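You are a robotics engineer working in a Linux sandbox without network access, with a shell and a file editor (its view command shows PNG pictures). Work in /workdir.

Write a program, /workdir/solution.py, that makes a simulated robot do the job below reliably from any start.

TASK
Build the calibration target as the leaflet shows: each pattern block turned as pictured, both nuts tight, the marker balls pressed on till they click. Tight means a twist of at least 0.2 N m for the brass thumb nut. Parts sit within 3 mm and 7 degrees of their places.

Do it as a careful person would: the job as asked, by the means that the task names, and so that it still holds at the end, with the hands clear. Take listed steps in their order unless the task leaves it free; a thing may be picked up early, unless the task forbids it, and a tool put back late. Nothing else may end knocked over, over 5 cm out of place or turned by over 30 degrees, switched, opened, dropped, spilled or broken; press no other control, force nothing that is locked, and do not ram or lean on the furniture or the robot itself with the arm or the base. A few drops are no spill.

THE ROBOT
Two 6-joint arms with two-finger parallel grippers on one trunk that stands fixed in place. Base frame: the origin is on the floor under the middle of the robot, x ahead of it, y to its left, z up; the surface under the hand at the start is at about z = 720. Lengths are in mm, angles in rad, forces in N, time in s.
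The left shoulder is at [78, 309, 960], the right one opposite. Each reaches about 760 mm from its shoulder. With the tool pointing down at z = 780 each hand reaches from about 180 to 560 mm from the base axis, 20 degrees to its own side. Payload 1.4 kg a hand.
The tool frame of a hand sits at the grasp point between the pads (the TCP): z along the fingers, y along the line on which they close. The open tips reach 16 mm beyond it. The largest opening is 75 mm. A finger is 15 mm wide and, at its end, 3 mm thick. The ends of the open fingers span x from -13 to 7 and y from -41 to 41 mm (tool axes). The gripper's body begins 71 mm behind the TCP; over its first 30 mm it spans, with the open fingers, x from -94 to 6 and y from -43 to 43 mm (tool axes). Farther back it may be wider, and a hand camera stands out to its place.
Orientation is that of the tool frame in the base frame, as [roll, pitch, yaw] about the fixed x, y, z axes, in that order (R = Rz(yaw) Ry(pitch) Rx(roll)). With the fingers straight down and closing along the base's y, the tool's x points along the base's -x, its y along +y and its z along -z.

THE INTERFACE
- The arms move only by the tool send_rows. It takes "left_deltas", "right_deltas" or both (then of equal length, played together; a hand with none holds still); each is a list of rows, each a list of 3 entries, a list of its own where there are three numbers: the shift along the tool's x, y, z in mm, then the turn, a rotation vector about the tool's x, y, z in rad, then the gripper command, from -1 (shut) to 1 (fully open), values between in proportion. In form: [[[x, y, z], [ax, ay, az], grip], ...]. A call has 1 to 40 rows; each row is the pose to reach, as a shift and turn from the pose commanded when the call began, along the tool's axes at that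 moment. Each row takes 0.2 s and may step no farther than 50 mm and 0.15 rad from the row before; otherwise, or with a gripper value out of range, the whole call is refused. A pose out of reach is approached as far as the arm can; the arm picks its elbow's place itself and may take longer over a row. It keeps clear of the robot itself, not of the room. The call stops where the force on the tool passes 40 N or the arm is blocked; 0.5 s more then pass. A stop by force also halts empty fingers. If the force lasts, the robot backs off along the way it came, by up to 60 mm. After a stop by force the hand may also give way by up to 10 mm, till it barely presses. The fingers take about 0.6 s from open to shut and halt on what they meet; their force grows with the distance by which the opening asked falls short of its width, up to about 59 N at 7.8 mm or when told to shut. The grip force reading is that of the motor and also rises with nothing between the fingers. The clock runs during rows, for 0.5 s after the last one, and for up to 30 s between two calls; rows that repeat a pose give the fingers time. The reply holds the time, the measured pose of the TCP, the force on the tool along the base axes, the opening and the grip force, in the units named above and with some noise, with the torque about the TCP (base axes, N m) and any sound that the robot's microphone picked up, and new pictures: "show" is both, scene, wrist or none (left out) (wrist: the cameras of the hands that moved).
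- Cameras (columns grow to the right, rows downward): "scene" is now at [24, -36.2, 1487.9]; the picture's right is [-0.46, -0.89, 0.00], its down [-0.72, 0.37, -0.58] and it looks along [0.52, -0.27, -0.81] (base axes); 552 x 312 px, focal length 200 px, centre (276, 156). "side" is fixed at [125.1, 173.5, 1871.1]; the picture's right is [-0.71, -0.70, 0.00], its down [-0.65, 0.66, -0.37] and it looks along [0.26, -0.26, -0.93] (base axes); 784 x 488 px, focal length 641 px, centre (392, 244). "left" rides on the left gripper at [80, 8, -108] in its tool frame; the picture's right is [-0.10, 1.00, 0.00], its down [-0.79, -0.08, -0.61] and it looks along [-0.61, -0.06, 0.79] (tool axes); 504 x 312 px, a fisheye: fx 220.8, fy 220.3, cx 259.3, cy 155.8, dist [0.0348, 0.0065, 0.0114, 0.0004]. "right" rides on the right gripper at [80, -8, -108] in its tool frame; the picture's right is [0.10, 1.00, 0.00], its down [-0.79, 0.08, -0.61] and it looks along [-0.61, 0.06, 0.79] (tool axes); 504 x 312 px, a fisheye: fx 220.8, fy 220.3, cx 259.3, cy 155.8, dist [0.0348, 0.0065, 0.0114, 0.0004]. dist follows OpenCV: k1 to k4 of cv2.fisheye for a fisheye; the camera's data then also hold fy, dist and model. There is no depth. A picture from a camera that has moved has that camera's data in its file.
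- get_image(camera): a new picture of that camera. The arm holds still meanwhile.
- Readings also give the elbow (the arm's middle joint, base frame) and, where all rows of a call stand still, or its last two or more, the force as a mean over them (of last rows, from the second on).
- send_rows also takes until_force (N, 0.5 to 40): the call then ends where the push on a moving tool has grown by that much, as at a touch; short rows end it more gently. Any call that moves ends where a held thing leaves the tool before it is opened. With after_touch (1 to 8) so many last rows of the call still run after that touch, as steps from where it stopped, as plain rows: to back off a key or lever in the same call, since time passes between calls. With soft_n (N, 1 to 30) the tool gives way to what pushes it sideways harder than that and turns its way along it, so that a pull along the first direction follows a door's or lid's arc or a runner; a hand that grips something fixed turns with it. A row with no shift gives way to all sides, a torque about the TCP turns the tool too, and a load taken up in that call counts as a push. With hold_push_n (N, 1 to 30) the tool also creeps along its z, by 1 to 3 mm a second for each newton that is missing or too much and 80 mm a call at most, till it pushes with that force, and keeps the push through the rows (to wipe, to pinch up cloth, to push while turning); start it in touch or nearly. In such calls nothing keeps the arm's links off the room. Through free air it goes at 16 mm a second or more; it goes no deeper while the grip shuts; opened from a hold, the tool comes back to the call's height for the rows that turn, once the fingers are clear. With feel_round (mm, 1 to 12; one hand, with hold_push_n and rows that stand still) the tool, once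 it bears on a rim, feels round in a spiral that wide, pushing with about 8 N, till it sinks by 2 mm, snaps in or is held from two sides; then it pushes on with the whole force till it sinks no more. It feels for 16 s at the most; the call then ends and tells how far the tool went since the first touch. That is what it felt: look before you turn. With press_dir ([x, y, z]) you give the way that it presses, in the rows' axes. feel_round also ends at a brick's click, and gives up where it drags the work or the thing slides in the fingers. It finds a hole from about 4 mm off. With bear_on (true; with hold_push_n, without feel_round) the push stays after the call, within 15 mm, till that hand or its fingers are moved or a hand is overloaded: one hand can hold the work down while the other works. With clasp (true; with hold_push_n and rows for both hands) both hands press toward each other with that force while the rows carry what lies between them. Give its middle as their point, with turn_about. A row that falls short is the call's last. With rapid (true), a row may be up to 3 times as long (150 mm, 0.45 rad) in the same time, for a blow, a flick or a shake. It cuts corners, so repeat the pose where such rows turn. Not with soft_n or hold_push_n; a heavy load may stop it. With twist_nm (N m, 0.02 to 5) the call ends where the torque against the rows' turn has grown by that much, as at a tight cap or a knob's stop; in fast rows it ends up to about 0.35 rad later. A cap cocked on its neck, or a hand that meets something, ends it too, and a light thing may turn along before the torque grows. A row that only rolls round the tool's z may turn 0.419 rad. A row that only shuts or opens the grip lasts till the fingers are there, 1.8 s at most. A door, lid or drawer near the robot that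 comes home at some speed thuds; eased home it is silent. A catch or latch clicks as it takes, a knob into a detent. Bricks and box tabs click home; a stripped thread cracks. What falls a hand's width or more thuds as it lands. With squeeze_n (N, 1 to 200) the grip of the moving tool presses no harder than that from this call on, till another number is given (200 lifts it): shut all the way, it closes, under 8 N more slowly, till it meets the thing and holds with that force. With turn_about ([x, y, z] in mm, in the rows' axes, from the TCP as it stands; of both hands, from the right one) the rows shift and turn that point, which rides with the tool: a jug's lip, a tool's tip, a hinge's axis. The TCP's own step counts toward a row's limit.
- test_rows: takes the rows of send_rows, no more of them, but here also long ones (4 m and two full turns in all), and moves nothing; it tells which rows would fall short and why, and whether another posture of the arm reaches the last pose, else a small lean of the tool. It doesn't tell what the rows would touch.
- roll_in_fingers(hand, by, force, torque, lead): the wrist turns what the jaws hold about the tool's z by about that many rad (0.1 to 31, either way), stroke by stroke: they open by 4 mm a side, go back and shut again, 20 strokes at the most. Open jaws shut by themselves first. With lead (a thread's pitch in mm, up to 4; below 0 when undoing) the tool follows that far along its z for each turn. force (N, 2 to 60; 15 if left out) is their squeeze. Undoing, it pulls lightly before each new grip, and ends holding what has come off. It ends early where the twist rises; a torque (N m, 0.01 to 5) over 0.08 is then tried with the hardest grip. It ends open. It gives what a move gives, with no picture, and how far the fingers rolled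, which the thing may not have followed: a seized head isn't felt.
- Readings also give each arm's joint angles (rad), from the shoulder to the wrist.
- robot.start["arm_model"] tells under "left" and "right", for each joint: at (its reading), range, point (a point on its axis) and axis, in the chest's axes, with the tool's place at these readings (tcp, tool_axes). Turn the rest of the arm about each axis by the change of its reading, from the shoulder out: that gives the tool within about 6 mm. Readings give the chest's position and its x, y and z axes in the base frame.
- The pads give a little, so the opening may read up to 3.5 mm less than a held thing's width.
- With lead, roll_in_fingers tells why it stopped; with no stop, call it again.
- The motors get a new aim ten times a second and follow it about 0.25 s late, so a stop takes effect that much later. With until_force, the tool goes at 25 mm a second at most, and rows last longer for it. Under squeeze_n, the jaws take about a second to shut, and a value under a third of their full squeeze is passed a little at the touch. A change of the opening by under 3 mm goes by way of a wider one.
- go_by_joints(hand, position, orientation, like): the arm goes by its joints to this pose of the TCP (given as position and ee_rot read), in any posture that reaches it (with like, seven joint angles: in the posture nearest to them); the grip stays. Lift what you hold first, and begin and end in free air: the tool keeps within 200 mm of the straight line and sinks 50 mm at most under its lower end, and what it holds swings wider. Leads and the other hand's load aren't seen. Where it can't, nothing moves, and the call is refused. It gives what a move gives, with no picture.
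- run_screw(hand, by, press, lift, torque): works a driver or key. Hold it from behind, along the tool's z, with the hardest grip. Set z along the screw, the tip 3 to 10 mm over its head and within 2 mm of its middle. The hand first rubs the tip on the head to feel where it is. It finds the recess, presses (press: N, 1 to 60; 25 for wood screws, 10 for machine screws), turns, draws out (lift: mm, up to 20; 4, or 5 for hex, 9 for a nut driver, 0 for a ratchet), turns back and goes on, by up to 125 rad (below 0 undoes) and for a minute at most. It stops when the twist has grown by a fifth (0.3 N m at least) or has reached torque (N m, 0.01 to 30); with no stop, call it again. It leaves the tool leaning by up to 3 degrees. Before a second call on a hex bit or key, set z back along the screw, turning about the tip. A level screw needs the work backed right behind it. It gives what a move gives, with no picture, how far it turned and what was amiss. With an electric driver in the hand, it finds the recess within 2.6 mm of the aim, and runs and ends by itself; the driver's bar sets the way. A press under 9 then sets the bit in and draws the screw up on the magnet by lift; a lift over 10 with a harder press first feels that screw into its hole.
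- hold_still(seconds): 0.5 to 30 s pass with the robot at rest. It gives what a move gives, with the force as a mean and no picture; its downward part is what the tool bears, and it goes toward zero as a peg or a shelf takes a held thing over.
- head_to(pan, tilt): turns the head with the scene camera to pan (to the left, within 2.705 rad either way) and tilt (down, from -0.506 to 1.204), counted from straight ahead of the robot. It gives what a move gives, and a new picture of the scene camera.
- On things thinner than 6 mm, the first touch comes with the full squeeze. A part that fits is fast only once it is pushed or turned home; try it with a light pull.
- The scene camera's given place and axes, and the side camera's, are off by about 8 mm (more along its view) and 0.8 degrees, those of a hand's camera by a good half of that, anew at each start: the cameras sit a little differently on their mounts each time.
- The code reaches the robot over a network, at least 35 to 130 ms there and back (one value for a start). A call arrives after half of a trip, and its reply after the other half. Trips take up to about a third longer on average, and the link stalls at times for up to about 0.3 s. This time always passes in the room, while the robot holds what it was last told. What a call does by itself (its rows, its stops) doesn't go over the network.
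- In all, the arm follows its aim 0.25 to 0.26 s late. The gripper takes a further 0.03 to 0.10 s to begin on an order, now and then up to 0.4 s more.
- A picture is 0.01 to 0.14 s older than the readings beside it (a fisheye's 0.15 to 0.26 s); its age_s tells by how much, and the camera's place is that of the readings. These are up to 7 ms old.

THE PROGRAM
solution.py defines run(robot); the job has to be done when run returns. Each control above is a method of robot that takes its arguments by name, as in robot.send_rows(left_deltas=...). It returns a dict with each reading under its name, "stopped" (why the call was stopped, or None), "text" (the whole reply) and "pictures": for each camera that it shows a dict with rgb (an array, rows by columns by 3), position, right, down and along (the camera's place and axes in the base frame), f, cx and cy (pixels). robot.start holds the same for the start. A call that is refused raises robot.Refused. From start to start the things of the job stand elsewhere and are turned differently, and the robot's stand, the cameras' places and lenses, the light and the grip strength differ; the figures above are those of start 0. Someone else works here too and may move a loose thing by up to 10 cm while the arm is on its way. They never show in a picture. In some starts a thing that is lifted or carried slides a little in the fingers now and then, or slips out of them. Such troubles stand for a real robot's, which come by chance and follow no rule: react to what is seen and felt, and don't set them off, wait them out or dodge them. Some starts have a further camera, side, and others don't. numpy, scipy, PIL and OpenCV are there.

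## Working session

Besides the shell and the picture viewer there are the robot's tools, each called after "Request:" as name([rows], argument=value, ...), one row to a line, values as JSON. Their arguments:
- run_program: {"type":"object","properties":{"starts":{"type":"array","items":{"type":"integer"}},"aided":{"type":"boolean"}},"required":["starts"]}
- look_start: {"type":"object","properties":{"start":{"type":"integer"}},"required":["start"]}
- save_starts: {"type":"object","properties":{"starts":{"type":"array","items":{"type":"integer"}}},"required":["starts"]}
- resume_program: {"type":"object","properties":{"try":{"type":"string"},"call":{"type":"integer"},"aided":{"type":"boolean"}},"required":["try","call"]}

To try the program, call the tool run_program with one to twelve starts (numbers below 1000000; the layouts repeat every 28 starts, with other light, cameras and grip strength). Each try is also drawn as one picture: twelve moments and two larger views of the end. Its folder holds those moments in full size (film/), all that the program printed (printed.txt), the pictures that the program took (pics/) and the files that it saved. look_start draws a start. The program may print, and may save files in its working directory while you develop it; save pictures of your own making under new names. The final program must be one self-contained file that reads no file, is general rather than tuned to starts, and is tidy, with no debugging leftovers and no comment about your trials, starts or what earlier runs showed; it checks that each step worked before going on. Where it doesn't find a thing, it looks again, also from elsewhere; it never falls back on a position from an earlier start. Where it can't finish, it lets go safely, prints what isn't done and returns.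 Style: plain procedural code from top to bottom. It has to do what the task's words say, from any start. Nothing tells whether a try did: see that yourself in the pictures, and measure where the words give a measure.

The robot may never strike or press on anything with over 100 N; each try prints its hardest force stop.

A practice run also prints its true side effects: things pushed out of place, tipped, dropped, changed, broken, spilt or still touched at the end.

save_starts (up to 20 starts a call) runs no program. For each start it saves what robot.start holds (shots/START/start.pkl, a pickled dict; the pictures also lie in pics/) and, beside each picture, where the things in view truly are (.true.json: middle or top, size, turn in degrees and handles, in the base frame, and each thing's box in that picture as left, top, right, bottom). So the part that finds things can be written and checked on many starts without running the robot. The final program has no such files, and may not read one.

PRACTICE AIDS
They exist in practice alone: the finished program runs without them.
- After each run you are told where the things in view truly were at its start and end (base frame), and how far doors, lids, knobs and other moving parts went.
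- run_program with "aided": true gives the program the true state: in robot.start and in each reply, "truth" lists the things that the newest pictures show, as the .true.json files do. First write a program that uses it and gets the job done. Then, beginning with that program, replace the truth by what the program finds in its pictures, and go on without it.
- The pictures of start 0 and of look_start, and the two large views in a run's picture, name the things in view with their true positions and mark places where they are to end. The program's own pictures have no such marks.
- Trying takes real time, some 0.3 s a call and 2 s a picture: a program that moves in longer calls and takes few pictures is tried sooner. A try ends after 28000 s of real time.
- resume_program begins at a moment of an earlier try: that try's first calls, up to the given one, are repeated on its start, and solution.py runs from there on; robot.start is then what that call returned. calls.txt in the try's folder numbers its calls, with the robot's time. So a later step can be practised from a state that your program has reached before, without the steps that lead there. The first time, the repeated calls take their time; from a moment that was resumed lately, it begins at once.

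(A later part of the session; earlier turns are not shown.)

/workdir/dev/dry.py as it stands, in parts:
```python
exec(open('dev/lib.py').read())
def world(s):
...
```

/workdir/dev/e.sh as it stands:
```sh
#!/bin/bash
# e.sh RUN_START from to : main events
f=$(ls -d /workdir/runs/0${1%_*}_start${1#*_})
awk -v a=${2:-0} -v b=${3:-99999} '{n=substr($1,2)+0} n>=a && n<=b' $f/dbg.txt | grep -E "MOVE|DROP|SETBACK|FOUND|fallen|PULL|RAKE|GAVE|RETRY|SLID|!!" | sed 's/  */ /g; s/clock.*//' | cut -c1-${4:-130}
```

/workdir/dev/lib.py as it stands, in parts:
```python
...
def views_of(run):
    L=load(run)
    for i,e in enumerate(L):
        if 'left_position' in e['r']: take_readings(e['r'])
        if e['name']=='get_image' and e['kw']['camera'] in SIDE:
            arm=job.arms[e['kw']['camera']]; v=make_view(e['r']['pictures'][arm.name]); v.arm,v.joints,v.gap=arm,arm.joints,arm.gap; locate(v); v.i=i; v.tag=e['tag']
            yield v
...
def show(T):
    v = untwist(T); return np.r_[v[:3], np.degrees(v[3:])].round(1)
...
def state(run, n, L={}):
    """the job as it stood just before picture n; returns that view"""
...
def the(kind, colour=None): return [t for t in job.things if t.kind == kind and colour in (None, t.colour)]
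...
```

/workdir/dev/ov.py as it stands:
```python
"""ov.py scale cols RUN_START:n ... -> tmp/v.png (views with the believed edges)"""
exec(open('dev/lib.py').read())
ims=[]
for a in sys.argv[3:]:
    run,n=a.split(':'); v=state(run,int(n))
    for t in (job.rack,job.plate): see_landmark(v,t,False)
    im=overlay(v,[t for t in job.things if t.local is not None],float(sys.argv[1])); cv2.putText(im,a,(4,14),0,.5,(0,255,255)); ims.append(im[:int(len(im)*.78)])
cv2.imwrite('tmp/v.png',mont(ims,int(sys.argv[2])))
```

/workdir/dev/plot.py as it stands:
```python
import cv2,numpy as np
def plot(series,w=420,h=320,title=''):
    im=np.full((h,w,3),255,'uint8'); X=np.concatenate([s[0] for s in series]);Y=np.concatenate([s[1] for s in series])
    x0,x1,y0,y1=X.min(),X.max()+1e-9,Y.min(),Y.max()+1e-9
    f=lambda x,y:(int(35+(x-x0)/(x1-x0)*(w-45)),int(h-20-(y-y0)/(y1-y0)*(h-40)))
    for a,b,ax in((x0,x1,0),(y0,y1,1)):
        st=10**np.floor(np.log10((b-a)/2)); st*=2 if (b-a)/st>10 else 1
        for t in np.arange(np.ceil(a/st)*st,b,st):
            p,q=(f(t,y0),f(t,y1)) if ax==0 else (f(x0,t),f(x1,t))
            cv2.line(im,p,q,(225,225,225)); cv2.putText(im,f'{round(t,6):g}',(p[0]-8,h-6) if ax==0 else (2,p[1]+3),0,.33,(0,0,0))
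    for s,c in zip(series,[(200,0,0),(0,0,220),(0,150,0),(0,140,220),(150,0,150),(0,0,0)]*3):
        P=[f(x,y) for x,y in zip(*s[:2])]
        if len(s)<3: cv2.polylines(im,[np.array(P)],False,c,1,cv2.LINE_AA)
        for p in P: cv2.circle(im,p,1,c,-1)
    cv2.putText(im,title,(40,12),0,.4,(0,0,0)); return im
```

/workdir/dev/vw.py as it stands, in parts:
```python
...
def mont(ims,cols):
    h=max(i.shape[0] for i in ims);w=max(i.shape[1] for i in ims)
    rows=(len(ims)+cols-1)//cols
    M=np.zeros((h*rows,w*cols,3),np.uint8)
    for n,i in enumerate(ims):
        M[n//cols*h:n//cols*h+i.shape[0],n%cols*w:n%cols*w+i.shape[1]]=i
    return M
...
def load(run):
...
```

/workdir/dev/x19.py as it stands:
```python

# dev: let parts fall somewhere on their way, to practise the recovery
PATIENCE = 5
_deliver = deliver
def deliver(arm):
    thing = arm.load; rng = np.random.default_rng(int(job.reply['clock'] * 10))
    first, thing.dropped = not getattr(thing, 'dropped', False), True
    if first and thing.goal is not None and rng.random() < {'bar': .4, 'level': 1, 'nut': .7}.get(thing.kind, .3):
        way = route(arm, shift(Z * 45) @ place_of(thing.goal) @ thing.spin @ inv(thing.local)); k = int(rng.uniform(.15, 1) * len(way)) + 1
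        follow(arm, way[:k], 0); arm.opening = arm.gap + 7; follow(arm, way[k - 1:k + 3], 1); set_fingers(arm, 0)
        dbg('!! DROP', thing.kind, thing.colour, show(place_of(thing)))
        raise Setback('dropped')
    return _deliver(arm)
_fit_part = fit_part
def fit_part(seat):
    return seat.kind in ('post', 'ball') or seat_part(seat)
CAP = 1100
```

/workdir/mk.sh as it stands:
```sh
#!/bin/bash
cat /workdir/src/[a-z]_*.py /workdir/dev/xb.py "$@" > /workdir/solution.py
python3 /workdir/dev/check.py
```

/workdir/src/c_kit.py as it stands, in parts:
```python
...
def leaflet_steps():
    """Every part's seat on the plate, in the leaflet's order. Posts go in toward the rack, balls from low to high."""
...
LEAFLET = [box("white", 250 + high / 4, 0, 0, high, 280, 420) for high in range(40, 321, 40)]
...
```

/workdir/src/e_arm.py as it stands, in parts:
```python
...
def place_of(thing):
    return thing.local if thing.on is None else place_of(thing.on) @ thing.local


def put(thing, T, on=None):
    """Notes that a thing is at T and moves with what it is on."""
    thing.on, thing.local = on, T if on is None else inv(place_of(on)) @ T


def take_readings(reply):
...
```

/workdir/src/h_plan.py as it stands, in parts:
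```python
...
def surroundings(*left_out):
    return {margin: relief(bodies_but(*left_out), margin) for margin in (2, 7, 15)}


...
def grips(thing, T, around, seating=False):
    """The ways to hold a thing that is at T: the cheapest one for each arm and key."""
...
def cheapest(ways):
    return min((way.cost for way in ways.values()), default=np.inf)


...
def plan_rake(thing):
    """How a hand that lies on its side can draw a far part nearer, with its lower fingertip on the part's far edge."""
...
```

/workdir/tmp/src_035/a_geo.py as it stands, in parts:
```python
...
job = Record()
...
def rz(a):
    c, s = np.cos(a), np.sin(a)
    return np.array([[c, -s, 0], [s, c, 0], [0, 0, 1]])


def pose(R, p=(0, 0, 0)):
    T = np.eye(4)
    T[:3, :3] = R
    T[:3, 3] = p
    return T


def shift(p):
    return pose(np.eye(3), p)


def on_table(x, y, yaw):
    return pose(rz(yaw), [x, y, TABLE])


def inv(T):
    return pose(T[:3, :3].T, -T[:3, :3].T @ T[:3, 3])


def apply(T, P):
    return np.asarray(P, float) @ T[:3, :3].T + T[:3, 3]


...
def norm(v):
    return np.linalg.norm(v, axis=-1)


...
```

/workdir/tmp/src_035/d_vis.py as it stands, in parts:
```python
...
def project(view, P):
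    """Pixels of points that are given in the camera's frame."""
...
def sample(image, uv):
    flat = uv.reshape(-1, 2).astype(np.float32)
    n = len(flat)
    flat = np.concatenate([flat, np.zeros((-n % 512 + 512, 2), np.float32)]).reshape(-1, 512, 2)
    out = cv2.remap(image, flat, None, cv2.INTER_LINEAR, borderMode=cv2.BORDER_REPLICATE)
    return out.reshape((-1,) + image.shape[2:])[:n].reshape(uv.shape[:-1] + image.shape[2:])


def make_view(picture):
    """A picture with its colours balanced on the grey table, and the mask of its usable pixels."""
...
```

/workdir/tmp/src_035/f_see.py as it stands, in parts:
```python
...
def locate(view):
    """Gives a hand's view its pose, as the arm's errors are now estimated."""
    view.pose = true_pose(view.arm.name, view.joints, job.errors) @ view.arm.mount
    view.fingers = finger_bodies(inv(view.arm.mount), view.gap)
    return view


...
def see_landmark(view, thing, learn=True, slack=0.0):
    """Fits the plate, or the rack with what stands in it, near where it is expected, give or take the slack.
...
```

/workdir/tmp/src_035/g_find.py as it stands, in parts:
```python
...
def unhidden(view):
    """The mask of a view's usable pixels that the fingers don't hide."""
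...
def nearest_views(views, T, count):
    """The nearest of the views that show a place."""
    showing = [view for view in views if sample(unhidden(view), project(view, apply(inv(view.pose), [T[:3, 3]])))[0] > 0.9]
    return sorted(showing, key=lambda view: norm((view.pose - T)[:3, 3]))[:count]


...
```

```bash
cd /workdir; for r in 221 224 225 226 227 228; do echo == $r; dev/e.sh 36_$r 0 9999 118 | grep -v -E "fallen|SETBACK dropped|thud|RETRY" | awk '/DROP/{k=9} /GAVE/{k=1} k>0{print; k--}' | grep -v -E "MOVE block (white|orange|purple|yellow)"| head -30; done
```

```text
== 221
#49 !! DROP bar white [285.8 64.7 764.1 0. -0.3 180. ]
#57 FOUND bar [298.2 64.2 720. 0. 0. 177.6] off 285.4
#57 MOVE nut brass right 0.19 tilt 16 [ 463.1 -119. 0. ] -> [ 435. -185.5 720. ] 
#70 !! DROP nut brass [ 454.3 -136.2 754.2 -0.7 0.7 -4. ]
#78 FOUND nut [ 423.1 -156.6 734.5 130.1 124.4 -0. ] off 232.0
#94 PULL [588.2 43.6 720. 0. 0. -0.8] [425. 15. 720. 0. 0. -1.2]
#110 PULL [448.7 18.9 720. 0. 0. 1. ] [425. 15. 720. 0. 0. -1.2]
#123 MOVE bar white left 0.23 tilt 16 [299.1 66.7 177. ] -> [424. 18.3 736.1] 
#145 MOVE nut brass right 0.42 tilt 25 [ 439.5 -257.2 0. ] -> [425.2 104.4 749. ] 
#158 !! DROP nut brass [424. 102.6 790.5 -0.5 0.2 44.7]
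#167 FOUND nut [429.4 89. 747.8 0. -0. 82.6] off 15.1
#167 MOVE nut brass left 0.1 tilt 16 [429.4 89. 82.6] -> [424.3 103.2 748.5] 
#190 MOVE nut brass right 5.02 tilt -41 [ 421.4 -158.1 -0. ] -> [ 330.3 -302.4 732.4] 
#205 SETBACK the hand doesn't get to its place
#206 MOVE nut brass right 5.16 tilt -41 [ 422.3 -155.7 0. ] -> [ 330.3 -302.4 732.4] 
#220 SETBACK the hand doesn't get to its place
#221 MOVE nut brass right 5.11 tilt 49 [ 423.7 -157.8 -0. ] -> [ 360. -276.1 732.4] 
#244 FOUND nut [ 361.9 -315.3 734.5 158.6 85.2 -0. ] off 288.3
#289 !! GAVE UP too many setbacks
#301 !! DROP block green [459.8 -19. 780.9 -0.8 4.7 11.7]
#316 FOUND block [ 501.6 -190.5 735.7 37.9 -84.1 37.9] off 347.5
#316 MOVE block green right 1.89 tilt 16 [ 501.6 -190.5 37.9] -> [ 460. -223.5 735.7] 
#339 FOUND block [ 459.2 -223.8 735.7 -0.5 -127.1 127.1] off 371.1
#339 MOVE block green right 1.51 tilt -41 [ 459.2 -223.8 127.1] -> [260. -35.5 720. ] 
#344 !! stopped in row 9 (right hand): the arm was blocked (hand on something outside); the commanded pose is now the 
#345 SETBACK the right hand was stopped
#346 MOVE block green right 1.7 tilt 49 [ 457.4 -223.3 -0.5] -> [ 435. -235.5 720. ] 
#352 !! stopped in row 8 (right hand): the force on the tool passed its limit at 40 N (the readings are from after the
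#370 !! GAVE UP too many setbacks
#534 !! DROP level lime [492.6 -13.3 776.9 -0.4 0.2 30. ]
== 224
#68 !! DROP nut brass [ 284.1 -143.7 765.2 -0.1 -0.2 30. ]
#76 FOUND nut [ 294.6 -149.5 720. 0. 0. 46.2] off 247.0
#108 PULL [ 543. -104.6 720. 0. 0. -0.3] [ 425. -120. 720. 0. 0. -0.6]
#120 MOVE bar white right 0.18 tilt 16 [286.3 6. 0.3] -> [ 430.1 -119.2 734.8] 
#145 MOVE nut brass right 0.19 tilt 25 [ 561.1 -300.9 0. ] -> [433.1 -30.9 748.6] 
#174 MOVE nut brass right 0.07 tilt 16 [ 294.5 -149.6 46.2] -> [ 427.6 -206.2 748.7] 
#199 MOVE block green right 0.22 tilt 16 [ 345.7 -470.8 145.5] -> [382.7 -26. 734. ] 
#357 !! DROP level lime [ 504.5 -166.3 777.6 -0.1 0.5 26.1]
#427 !! GAVE UP the lime level isn't to be found
== 225
#49 !! DROP block white [382.4 184.6 764.3 -0. 0.6 0. ]
#57 FOUND block [384.9 183.1 720. 0. 0. -0.2] off 169.9
#70 !! DROP block purple [289.2 16.6 764.2 0. 0.6 86.5]
#85 FOUND block [348.1 20.6 720. 0. 0. 81.5] off 157.3
#119 MOVE bar white right 0.38 tilt 16 [ 300.3 -196.6 176.5] -> [ 260. -141.3 720. ] 
#135 PULL [546.7 7.7 720. 0. 0. 0.8] [425. 0. 720. 0. 0. 0.5]
#147 MOVE bar white right 0.26 tilt 17 [ 258.8 -140.2 -179.9] -> [429.9 0.5 735.9] 
#151 SETBACK the white bar has moved
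#183 FOUND bar [ 788.2 -225.2 806.7 -83.9 107.2 -84.3] off 457.3
#265 !! GAVE UP too many setbacks
#277 !! DROP nut brass [433.1 87.5 791.2 -0.1 -0.4 28.9]
#286 FOUND nut [ 413.2 80.6 753.7 -3.4 -155.8 -0.7] off 58.7
#286 MOVE nut brass left 4.32 tilt 49 [413.2 80.6 -0.7] -> [285. 174.3 732.4] 
#296 !! stopped in row 8 (left hand): the held thing left the tool; the commanded pose is now the measured one
#297 SETBACK the left arm was stopped
#312 FOUND nut [461.7 88.8 746.4 -69.4 -69.2 -69.4] off 53.7
#312 RAKE nut right -3.5036692805293583 [461.7 88.8 746.4 -69.4 -69.2 -69.4] [ -40.3 -113. -0. ] [ 0.6 1. 1.5 -0.1 0.5
#330 FOUND nut [423.6 -15.1 746.4 -70.3 -68.6 -70.3] off 111.3
#330 MOVE nut brass left 2.21 tilt 49 [423.6 -15.1 -70.3] -> [285. 183.7 720. ] 
#393 !! DROP nut brass [ 450.9 -117.7 781.2 -0.2 0.6 23.8]
#408 FOUND nut [ 494.4 -187.4 720. -0. -0. -103.2] off 119.7
#408 MOVE nut brass right 0.12 tilt 16 [ 494.4 -187.4 -103.2] -> [428.1 -91.5 746.9] 
#435 MOVE block green right 0.32 tilt 25 [ 408.7 -398.9 -173.4] -> [381.2 91. 734.2] 
#598 !! DROP level lime [ 562.3 -213.7 760.9 -0.1 0.7 10.3]
#613 FOUND level [ 541. -299.8 720. 0. 0. -77.5] off 269.8
#613 MOVE level lime right 0.27 tilt 25 [ 541. -299.8 -77.5] -> [498.3 -33.7 731.7] 
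== 226
#88 !! DROP block purple [ 394.2 138.4 759.8 -4.6 0.1 -130.4]
#96 FOUND block [ 403.8 165. 720. -0. -0. -116.9] off 202.5
#112 PULL [551.7 29.1 720. 0. 0. -2. ] [425. 30. 720. 0. 0. -1.9]
#124 MOVE bar white left 0.22 tilt 16 [258.5 126.2 179.9] -> [434.8 31.4 735.8] 
#147 MOVE nut brass left 0.09 tilt 16 [287.1 -1.2 0. ] -> [433.3 118.5 748.5] 
#159 !! DROP nut brass [319.1 17.6 758. 0.5 0.5 6.7]
#174 FOUND nut [ 299.8 -28.9 734.5 -180. 0.6 0. ] off 239.9
#174 MOVE nut brass right 9.83 tilt 16 [299.8 -28.9 0. ] -> [260. 99.6 734.5] 
#199 FOUND nut [258.5 93.6 734.5 153.9 93.3 -0. ] off 217.6
#199 MOVE nut brass left 5.14 tilt -41 [258.5 93.6 -0. ] -> [260. 465.2 732.4] 
#213 SETBACK the hand doesn't get to its place
#214 MOVE nut brass left 5.3 tilt -41 [256.5 92.5 0. ] -> [260. 465.2 732.4] 
#228 SETBACK the hand doesn't get to its place
#229 MOVE nut brass left 5.62 tilt -41 [258.7 93.3 -0. ] -> [260. 465.2 732.4] 
#334 !! DROP nut brass [417.5 -65.6 787. -0.7 0.4 -25.9]
#349 FOUND nut [ 381.4 -126. 734.5 -173.8 46.7 0. ] off 129.9
#349 MOVE nut brass right 5.66 tilt 49 [ 381.4 -126. 0. ] -> [ 510. -316. 732.4] 
#372 FOUND nut [ 513.5 -315.1 732.4 68.4 -69.9 68.4] off 301.3
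#372 MOVE nut brass right 1.62 tilt -41 [ 513.5 -315.1 68.4] -> [ 485. -325.4 720. ] 
#386 SETBACK the hand doesn't get to its place
#387 MOVE nut brass right 1.75 tilt 49 [ 509.8 -310.7 69.6] -> [ 485. -325.4 720. ] 
#413 FOUND nut [ 492.8 -327.9 720. 0. 0. -9.9] off 280.7
#413 MOVE nut brass right 0.13 tilt 16 [ 492.8 -327.9 -9.9] -> [430.3 -55.6 745.6] 
#467 !! GAVE UP too many setbacks
#578 !! DROP level lime [ 418.1 -172.1 772.7 -0.9 0.6 -5. ]
#593 FOUND level [ 351.8 -226. 720. -0. -0. -93.6] off 274.4
#593 MOVE level lime right 0.34 tilt 25 [ 351.8 -226. -93.6] -> [502.3 3.1 731.7] 
== 227
#65 !! DROP block yellow [348.5 -35.4 794.5 0.9 1.2 106.4]
#80 FOUND block [346.1 -76.4 720. 0. 0. 112.7] off 172.2
#96 MOVE level lime right 0.24 tilt 16 [ 321.2 -275.5 -0. ] -> [ 385. -410.2 720. ] 
#108 !! DROP level lime [ 384.9 -409.8 764.7 0.1 0. -59.9]
#116 FOUND level [ 367.8 -380.8 720. 0. 0. 71.3] off 337.2
#116 PULL [ 530.1 -101.5 720. 0. 0. 0. ] [ 425. -135. 720. 0. 0. -0.1]
#128 MOVE bar white right 0.17 tilt 16 [ 257.8 -34. -179.1] -> [ 419.7 -134.2 735. ] 
#153 MOVE nut brass right 0.12 tilt 16 [ 483.1 -333.4 -0. ] -> [419. -46.1 748.7] 
#165 !! DROP nut brass [ 480.7 -228.5 774.4 -0.3 0.9 10.5]
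#180 FOUND nut [ 480.9 -303.9 720. 0. 0. 69.4] off 263.9
#180 MOVE nut brass right 0.13 tilt 16 [ 480.9 -303.9 69.4] -> [418.4 -49. 746.7] 
#203 MOVE nut brass right 0.08 tilt 16 [ 282. -206.4 -0. ] -> [ 420.3 -221.5 749.4] 
#215 !! DROP nut brass [ 420.6 -222.7 815.6 -0.3 -0.2 -45. ]
#230 FOUND nut [ 385.6 -203. 756.5 55.3 -168.6 1.3] off 78.1
#230 MOVE nut brass right 4.23 tilt 46 [ 385.6 -203. 1.3] -> [ 285. -425.8 732.4] 
#253 FOUND nut [ 282.8 -427.2 732.4 70.4 -68.6 70.4] off 273.8
#253 MOVE nut brass right 1.27 tilt -41 [ 282.8 -427.2 70.4] -> [ 285. -435.2 720. ] 
#268 SETBACK the hand doesn't get to its place
#269 MOVE nut brass right 1.61 tilt -41 [ 281.2 -423.5 72.3] -> [ 285. -435.2 720. ] 
#283 SETBACK the hand doesn't get to its place
#284 MOVE nut brass right 1.98 tilt -41 [ 280.9 -424.8 71.4] -> [ 285. -435.2 720. ] 
#314 !! GAVE UP too many setbacks
#326 !! DROP block green [366.4 -41.9 778.1 -0.3 0.3 0.7]
#334 FOUND block [373.4 -56.9 742.2 -0. -0. -3.2] off 16.1
#334 MOVE block green right 0.13 tilt 16 [373.4 -56.9 -3.2] -> [369.5 -43.3 734.7] 
#363 SETBACK the white block has moved
== 228
#48 !! DROP bar white [ 258.8 24.9 809.7 -0.1 -0.6 -179.9]
#56 FOUND bar [264.1 19.1 720. 0. 0. -8.7] off 271.2
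#69 !! DROP block white [ 285.3 -122.3 764.9 0.4 0.1 -89.9]
#77 FOUND block [ 290.8 -125. 720. -0. -0. -92.3] off 228.1
#77 PULL [536. -43.5 720. 0. 0. 0.7] [425. 0. 720. 0. 0. 0.6]
#91 MOVE bar white right 0.25 tilt 16 [262.6 24.4 -8.3] -> [433.3 -6.4 736.3] 
#112 MOVE nut brass right 0.33 tilt 25 [ 451.4 -240.7 0. ] -> [435.5 81.5 748.9] 
#124 !! DROP nut brass [463.3 8.2 782.4 -0.4 0.7 22.4]
#140 FOUND nut [ 477. -105.6 746.4 -76.4 -64.4 -76.4] off 197.6
#140 MOVE nut brass left 2.28 tilt -41 [ 477. -105.6 -76.4] -> [285. -23.1 720. ] 
#155 SETBACK the hand doesn't get to its place
#156 MOVE nut brass left 2.75 tilt -41 [ 475.8 -108.2 -77.4] -> [285. -23.1 720. ] 
#170 SETBACK the hand doesn't get to its place
#171 MOVE nut brass left 3.0 tilt -41 [ 477.9 -105.8 -78. ] -> [285. -23.1 720. ] 
#185 SETBACK the hand doesn't get to its place
#186 MOVE nut brass left 3.42 tilt -41 [ 475.5 -108.1 -77.7] -> [285. -23.1 720. ] 
#201 !! GAVE UP too many setbacks
#214 !! DROP nut brass [430.4 -98.1 790.5 0. 0.7 13.3]
#250 FOUND nut [ 503.1 -522.9 741.2 24.3 -141.2 8.1] off 461.3
#250 MOVE nut brass right 2.39 tilt 45 [ 503.1 -522.9 8.1] -> [ 435. -382.5 732.4] 
#252 SETBACK the brass nut has moved
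#321 FOUND nut [ 513. -526.9 733.7 -4.2 -112.8 -2.8] off 457.7
#321 MOVE nut brass right 2.67 tilt 6 [ 513. -526.9 -2.8] -> [ 435. -382.5 732.4] 
#325 SETBACK the brass nut has moved
#360 FOUND nut [ 483.8 -518.3 738.9 105.9 -6.2 138.8] off 440.5
#360 MOVE nut brass right 2.23 tilt 32 [ 483.8 -518.3 138.8] -> [ 435. -338.7 732.4] 
#434 !! GAVE UP too many setbacks
#549 !! DROP block purple [380.4 -54.8 777.8 -0.1 0.5 -1.4]
#557 FOUND block [382. -58. 742.1 -0.1 -0.1 -1.3] off 8.9
#607 MOVE level lime right 0.27 tilt 25 [ 549.5 -213.1 -0. ] -> [504.3 -40.9 734.3] 
```

```bash
cd /workdir && ./mk.sh && export OMP_NUM_THREADS=1 OPENBLAS_NUM_THREADS=1 && dev/e.sh 36_226 413 470 150; grep -E "^#(43[5-9]|44[0-9]) " runs/036_start226/dbg.txt | grep -E "search|SETB" | cut -c1-150; dev/e.sh 36_225 147 200 150; grep -E "^#(1[4-8][0-9]) " runs/036_start225/dbg.txt | grep -E "search" | cut -c1-150; dev/e.sh 36_224 357 430 150;  grep -E "^#(3[5-9][0-9]|4[0-9][0-9]) " runs/036_start224/dbg.txt | grep -E "search" | cut -c1-150; python3 dev/ov.py 1 3 36_225:149 36_225:151 36_225:154 36_225:156 36_225:158 36_226:440
```

```text
unused ['finger_shapes', 'os', 'sys']
attributes never set {'default_rng', 'uniform', 'keep', 'choice'}
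#413 fallen nut 2043/0 2034/0 2033/0 1973/1 1934/3 1923/5 1700/175 1676/173 [ 492.8 -327.9 726.6]
#413 FOUND nut [ 492.8 -327.9 720. 0. 0. -9.9] off 280.7
#413 MOVE nut brass right 0.13 tilt 16 [ 492.8 -327.9 -9.9] -> [430.3 -55.6 745.6] 
#438 SETBACK no way to grip the block
#445 FOUND block [ 650.8 -144.9 720. -0. -0. -120.4] off 377.3
#445 SETBACK no way to grip the block
#452 FOUND block [ 652.2 -140.5 720. -0. -0. -120.4] off 375.3
#452 SETBACK no way to grip the block
#459 FOUND block [ 651.7 -143.4 720. -0. -0. -120.8] off 377.0
#459 SETBACK no way to grip the block
#466 FOUND block [ 654.4 -142.7 720. -0. -0. -120.5] off 378.5
#466 SETBACK no way to grip the block
#467 !! GAVE UP too many setbacks
#467 MOVE block white right 0.31 tilt 25 [ 388.2 -355.1 29.2] -> [383.6 75.3 731.8] 
#438 SETBACK no way to grip the block
#445 search block green [0.41] [ 650.8 -144.9  720.    -0.    -0.  -120.4]
#445 SETBACK no way to grip the block
#147 MOVE bar white right 0.26 tilt 17 [ 258.8 -140.2 -179.9] -> [429.9 0.5 735.9] 
#151 SETBACK the white bar has moved
#159 fallen bar []
#181 fallen bar 20825/114 20775/120 20708/113 20346/115 19895/113 19472/118 19470/111 19237/116 [ 793.5 -228.7 803.9]
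#183 FOUND bar [ 788.2 -225.2 806.7 -83.9 107.2 -84.3] off 457.3
#183 SETBACK no way to turn the bar over
#151 search bar white [] []
#159 search bar white [] []
#181 search bar white [] []
#357 !! DROP level lime [ 504.5 -166.3 777.6 -0.1 0.5 26.1]
#357 SETBACK dropped
#365 fallen level 440/129 433/52 374/127 370/53 182/83 179/97 [ 657.2 -274.4 734.1]
#371 fallen level []
#393 fallen level []
#427 fallen level []
#427 !! GAVE UP the lime level isn't to be found
#393 search level lime [] []
#427 search level lime [] []
```

View /workdir/tmp/v.png

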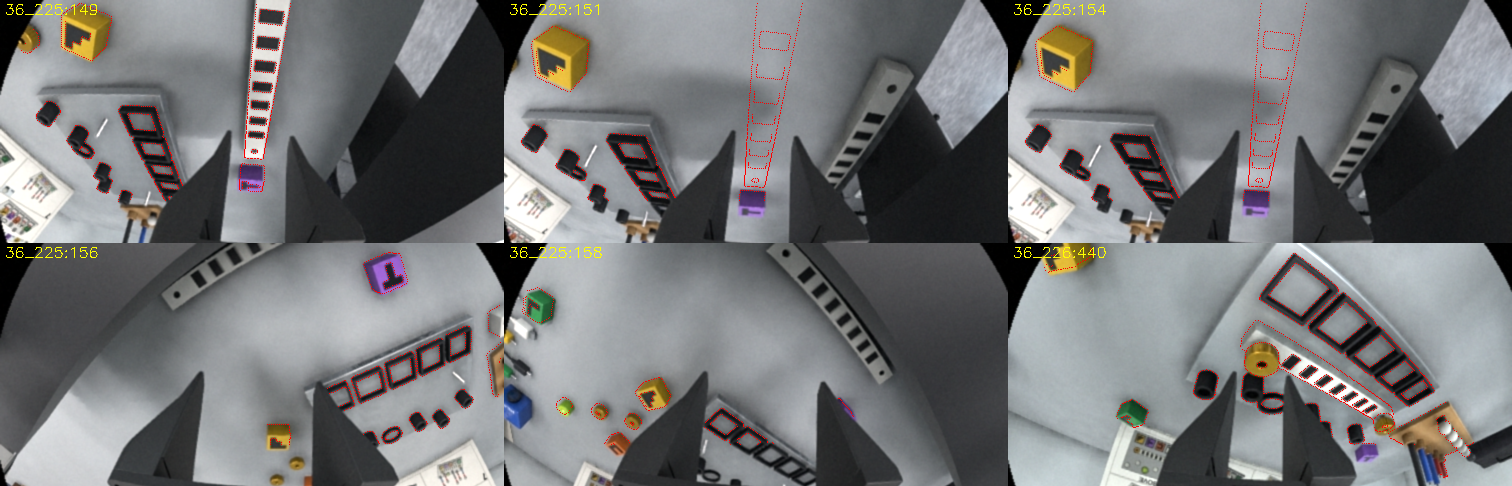

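```bash
cd /workdir && export OMP_NUM_THREADS=1 OPENBLAS_NUM_THREADS=1
cat dev/dry.py; python3 - <<'E'
import json,glob
for s in (2,0,9,21):
    for f in glob.glob(f'/workdir/shots/{s}/pics/*scene*.true.json'):
        d=json.load(open(f)); d=d if isinstance(d,list) else d.get('things',d)
        print(s,[ (t['name']) for t in d][-6:] if isinstance(d,list) else list(d)[:30])
E
cat > tmp/m3.py <<'E'
exec(open('dev/lib.py').read())
v=state('36_226',445); t=the('block','green')[0]; job.seats=leaflet_steps(); put(t,on_table(650.8,-144.9,np.radians(-120.4)))
print(show(job.keep_off[-1][0]),show(place_of(job.plate)))
for dx in (0,10,20,40,200):
    job.keep_off[-1]=(shift(X*dx)@job.keep_off[-1][0],LEAFLET)
    g=grips(t,t.local,surroundings(t)); r=plan_rake(t); print(dx,len(g),cheapest(g),r.cost)
    job.keep_off[-1]=(shift(-X*dx)@job.keep_off[-1][0],LEAFLET)
ims=[]
for n in (440,442,444):
    v=state('36_226',n); see_landmark(v,job.plate); im=np.clip(v.image[:,:,::-1]*1.3,0,255).astype('uint8').copy()
    T=job.keep_off[-1][0]
    for h in range(0,161,40):
        P=np.array([[120+h/4,y,h] for y in range(-210,211,5)])
        for u in project(v,apply(inv(v.pose)@T,P)): cv2.circle(im,tuple(u.round().astype(int)),0,(0,0,255),-1)
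    ims.append(im)
cv2.imwrite('tmp/v.png',mont(ims,3))
E
python3 tmp/m3.py
```

```text
exec(open('dev/lib.py').read())
def world(s):
    set_up(Record(start=pickle.load(open(f'shots/{s}/start.pkl','rb')))); P,K,tr=lay[s]
    job.plate=new_thing('plate','plate'); note_landmark(job.plate,P,0,0); job.rack=new_thing('rack','wood'); note_landmark(job.rack,K,0,0)
    job.keep_off.append((P,LEAFLET))
    for k,c in enumerate(["black", "blue", "blue", "red", "red"]):
        put(new_thing('post',c),K@shift([RACK_ROW,(k-2)*RACK_PITCH,RACK_TOP]),job.rack); put(new_thing('ball','pearl'),K@shift([-RACK_ROW,(k-2)*RACK_PITCH,RACK_TOP]),job.rack)
    for t in tr:
        c = t['name'].split()[0]; T = on_table(*t['centre'][:2], np.radians(t['yaw'] + 90))
        k=('block',c) if 'block' in t['name'] else {'striped':('bar','white'),'round':('level','lime'),'brass':('nut','brass')}.get(c)
        if k: put(new_thing(*k),T)
    ys=np.concatenate([apply(place_of(t),t.footprint)[:,1] for t in job.things]); job.kit_span=ys.min(),ys.max()
def tl(T): return round(np.degrees(np.arccos(-T[2,2])))
def tl(T): return round(np.degrees(np.arctan2(-T[2,0],-T[2,2])))
if __name__=='__main__':
  for s in [int(a) for a in sys.argv[1:]]:
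    t0=time.time(); world(s); seats=job.seats=leaflet_steps(); W=work_place(seats); now=place_of(job.plate); way=swept(now,W)
    out=[f'{s}: {lay[s][0][0,3]:.0f},{lay[s][0][1,3]:.0f}->{W[0,3]:.0f},{W[1,3]:.0f}']
    for seat in seats:
        t=seat.part
        if any(t is o for o in in_the_way(now,W)):
            ar=surroundings(t); m=plan_detour(t,grips(t,place_of(t),ar),grips(t,W@seat.local,surroundings(*job.things),True),ar,[swept(now,W,14)])
            out.append(f'{t.kind[:2]}{m.cost:.0f}')
            if m.cost<np.inf: put(t,m.goal.local)
    put(job.plate,W); out.append('|')
    for seat in seats:
        t=seat.part
        for k in range(4):
            m=plan_move(t,seat)
            if t.on is None and min(reach_of(h,place_of(t)) for h in SIDE)>480 and (m.cost==np.inf or m.pick.cost>1.4):
                r=plan_rake(t)
                if r.cost<(np.inf if m.cost==np.inf else -.5):
                    q=joints_for(r.arm,place_of(t)@r.grip); out.append(f'RAKE{t.kind}({r.cost:.1f},{norm(r.way):.0f},t{np.arccos(-(place_of(t)@r.grip)[2,2]):.1f},q{np.round(q,1)})'); put(t,shift(r.way)@place_of(t)); continue
            if m.cost==np.inf: out.append('FAIL'+t.kind); break
            tilt=tl(place_of(t)@m.pick.grip)
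            if m.goal is not seat or m.cost>1.5 or not 0<=tilt<40: out.append(f'{t.kind[:2]}{tilt}'+('' if m.goal is seat else '>')+(f'({m.cost:.1f})' if m.cost>1.5 else ''))
            if m.goal is seat: break
            put(t,place_of(m.goal),m.goal.on)
        put(t,place_of(seat),job.plate); seat.filled=True
        if t.kind=='nut':
            a,f,l=widest_stroke(seat)
            if f-l<2.5: out.append(f'[{f-l:.1f}]')
    print(*out,round(time.time()-t0),flush=True)
2 ['red marker post', 'blue marker post', 'brass thumb nut', 'brass thumb nut', 'marker ball', 'marker ball']
0 ['red marker post', 'blue marker post', 'brass thumb nut', 'brass thumb nut', 'marker ball', 'marker ball']
9 ['red marker post', 'blue marker post', 'brass thumb nut', 'brass thumb nut', 'marker ball', 'marker ball']
21 ['red marker post', 'blue marker post', 'brass thumb nut', 'brass thumb nut', 'marker ball', 'marker ball']
[553.9  29.  720.    0.    0.   -1.9] [442.6  29.2 718.4  -0.2   0.1   0.2]
0 0 inf inf
10 3 2.560572417456409 -1.1405947760278177
20 5 0.7706834329141055 -2.255607014953605
40 5 0.7706834329141055 -2.5425609637862534
200 5 0.7706834329141055 -2.5425609637862534
```

View /workdir/tmp/v.png

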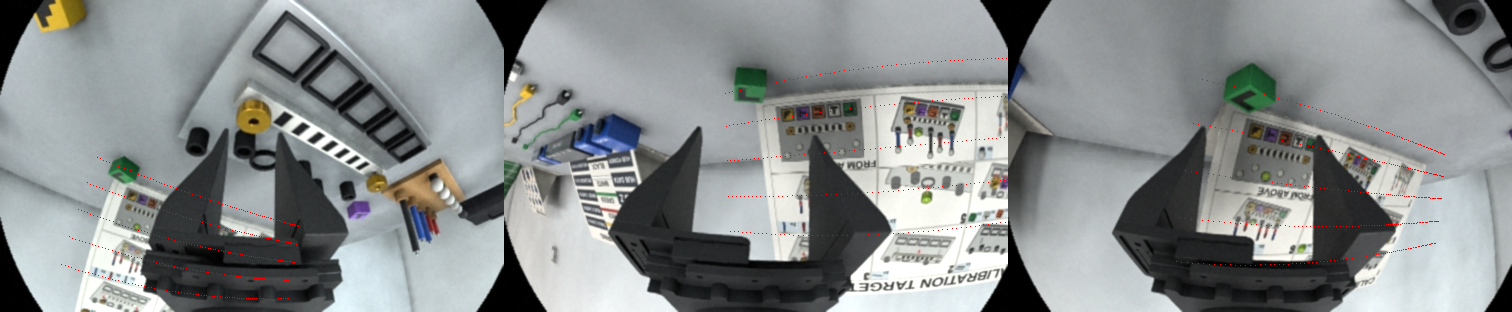

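```bash
cd /workdir && export OMP_NUM_THREADS=1 OPENBLAS_NUM_THREADS=1 && cat > tmp/m4.py <<'E'
exec(open('dev/lib.py').read())
ims=[]
for run in ('36_226','36_224','36_221','33_205'):
    state.__defaults__[0].clear(); state(run,40); L=state.__defaults__[0][run]
    n0=[k for k in range(30,60) if L[k]['name']=='get_image' and L[k]['state']['things']][0]; state(run,n0); T=job.keep_off[-1][0]
    vs=[]
    for k in range(1,n0):
        e=L[k]
        if 'left_position' in e['r']: take_readings(e['r'])
        if e['name']=='get_image':
            arm=job.arms[e['kw']['camera']]; v=make_view(e['r']['pictures'][arm.name]); v.arm,v.joints,v.gap=arm,arm.joints,arm.gap; vs.append(locate(v))
    a,b=np.meshgrid(np.arange(260,-260,-1.),np.arange(200,100,-1.))
    P=apply(T,np.dstack([b,a,0*a]))
    sc=[(sample(unhidden(v),project(v,apply(inv(v.pose),P)))/norm(P-v.pose[:3,3])).mean() for v in vs]
    for k in np.argsort(sc)[-2:]:
        v=vs[k]; im=np.clip(sample(v.image,project(v,apply(inv(v.pose),P)))[:,:,::-1]*1.3,0,255).astype('uint8').copy()
        for x in (120,140,160): im[200-x,::6]=(0,0,255)
        for y in (-200,-150,150,200): im[::6,260-y]=(255,0,0)
        cv2.putText(im,run,(2,95),0,.4,(0,255,255)); ims.append(cv2.resize(im,None,fx=1.4,fy=1.4))
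cv2.imwrite('tmp/v.png',mont(ims,2))
E
python3 tmp/m4.py
```

```text
(no output)
```

View /workdir/tmp/v.png

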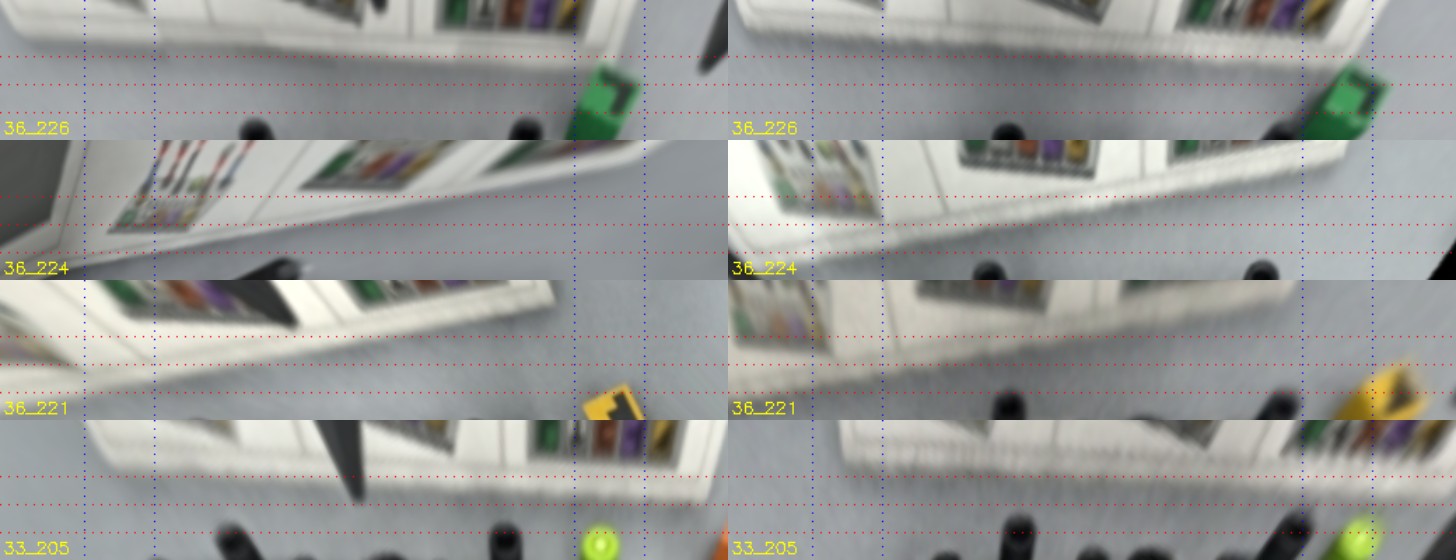

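```bash
cd /workdir && export OMP_NUM_THREADS=1 OPENBLAS_NUM_THREADS=1 && cat > dev/surv.py <<'E'
exec(open('dev/lib.py').read())
def survey_views(run):
    state.__defaults__[0].clear(); state(run,40); L=state.__defaults__[0][run]
    n0=[k for k in range(30,90) if L[k]['name']=='get_image' and L[k]['state']['span']][0]; state(run,n0); put(job.plate,job.keep_off.pop()[0])
    vs=[]
    for k in range(1,n0):
        e=L[k]
        if 'left_position' in e['r']: take_readings(e['r'])
        if e['name']=='get_image':
            arm=job.arms[e['kw']['camera']]; v=make_view(e['r']['pictures'][arm.name]); v.arm,v.joints,v.gap=arm,arm.joints,arm.gap; vs.append(locate(v))
    return vs[:16]
ALL=['33_%d'%s for s in range(200,212)]+['35_%d'%s for s in (212,213,214,215,216,217,218,220)]+['30_135']+['36_%d'%s for s in range(221,228)]
E
cat > tmp/m5.py <<'E'
exec(open('dev/surv.py').read())
def find_leaflet(views):
    near = nearest_views(views, place_of(job.plate) @ shift(X * 160), 6)
    along = np.arange(-450, 451, 10)
    feet = [place_of(job.plate) @ pose(rz(yaw), X * x) for x in range(90, 240, 3) for yaw in np.arange(-0.4, 0.4, 0.01)]
    spots = np.array([apply(T, [[[x, y, 0] for y in along] for x in (-20, -6, 6)]) for T in feet])
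    rise, weights = 0, 0.5
    for view in near:
        uv = project(view, apply(inv(view.pose), spots))
        light, weight = sample(view.image.min(-1), uv), sample(unhidden(view), uv).min(1)
        rise += weight * np.clip((light[:, 2] - light[:, :2].max(1).clip(100)) / 20, 0, 1)
        weights += weight
    score = cv2.blur(rise / weights, (43, 1), borderType=cv2.BORDER_CONSTANT)
    k, j = np.unravel_index(score.argmax(), score.shape)
    return feet[k] @ shift(Y * along[j]), score.max()
ims=[]; out={}
for run in ALL:
    vs=survey_views(run); t0=time.time(); T,s=find_leaflet(vs); out[int(run[3:])%28]=inv(place_of(job.plate))@T; print(run,show(inv(place_of(job.plate))@T)[[0,1,5]],show(T)[[0,1,5]],'%.2f %.1f'%(s,time.time()-t0))
    v=min(vs,key=lambda v:norm(project(v,apply(inv(v.pose)@T,[0,0,40]))-[259,90]))
    im=np.clip(v.image[:,:,::-1]*1.2,0,255).astype('uint8').copy()
    P=np.array([[0,y,0] for y in range(-210,211,10)]+[[h/4,y,h] for h in range(0,300,10) for y in (-210,210)])
    for u in project(v,apply(inv(v.pose)@T,P)): cv2.circle(im,tuple(u.round().astype(int)),1,(0,0,255),-1)
    cv2.putText(im,run,(70,14),0,.6,(0,255,255)); ims.append(cv2.resize(im[:230,60:460],None,fx=.65,fy=.65,interpolation=cv2.INTER_AREA))
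cv2.imwrite('tmp/v.png',mont(ims,6)); pickle.dump(out,open('tmp/leaflets.pkl','wb'))
E
python3 tmp/m5.py
```

```text
33_200 [165.4 -10.    2.3] [704.1 -54.7   2.8] 0.88 1.6
33_201 [156.  10.   0.] [744.1 -83.7   0.3] 0.85 1.3
33_202 [154.2  79.7  -5.2] [805.3   6.7  -3.8] 0.88 1.2
33_203 [156.   59.3   8.6] [694.3 -30.1   9.3] 0.88 1.2
33_204 [159. -40.   0.] [748.3 -78.8   1. ] 0.88 1.2
33_205 [153.6 -39.9  -3.4] [801.  -46.4  -4. ] 0.85 1.2
33_206 [120. -10.   0.] [657.4  36.   -0.5] 0.79 1.4
33_207 [113.1 -70.    1.7] [ 701.1 -132.7    0.3] 0.71 1.8
33_208 [ 142.4 -129.6    4.6] [ 670.9 -135.2    4. ] 0.89 1.6
33_209 [133.8 -19.9   5.2] [770.8   9.8   3.5] 0.82 1.3
33_210 [ 120.5 -109.9   -2.9] [ 669.9 -252.8   -2.1] 0.86 1.3
33_211 [180.8 -80.    0.6] [ 771.4 -185.6    0.1] 0.88 1.5
35_212 [121.8 -60.   -1.1] [659.1 -56.4  -1. ] 0.83 1.7
35_213 [146.  -99.8  -4. ] [ 741.8 -160.1   -5.2] 0.89 1.6
35_214 [142.   99.2  -7.4] [739.3  -0.6  -7.6] 0.87 1.7
35_215 [133.8 -59.8   4.6] [ 762.7 -174.3    3.1] 0.83 2.0
35_216 [128.  -10.   -5.7] [679.3 -53.3  -5.3] 0.89 1.8
35_217 [136.6 -80.    1.1] [ 727.9 -233.2    0.9] 0.89 1.6
35_218 [167.4  29.9  -4.6] [707.8  28.4  -4.5] 0.84 1.6
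35_220 [151.2 119.8  -3.4] [736.6 169.1  -3.8] 0.83 1.5
30_135 [149.8 -10.   -1.1] [784.  -14.2  -1.6] 0.81 1.4
36_221 [148.8  68.7  10.9] [740.5 105.9   9.7] 0.78 1.2
36_222 [109.  100.   -0.6] [661.3  42.3  -1.4] 0.82 1.3
36_223 [ 150.5 -108.6   -9.2] [ 740.8 -202.3   -8.7] 0.86 1.3
36_224 [144.6  29.5  10.3] [688.1 -78.    9.7] 0.84 1.2
36_225 [157.5 -49.4   8.6] [708.1 -43.7   9.1] 0.89 1.2
36_226 [164.8  39.9  -4. ] [719.9  63.4  -5.9] 0.84 1.2
36_227 [134.   50.    1.1] [664.2 -52.6   1. ] 0.87 1.2
```

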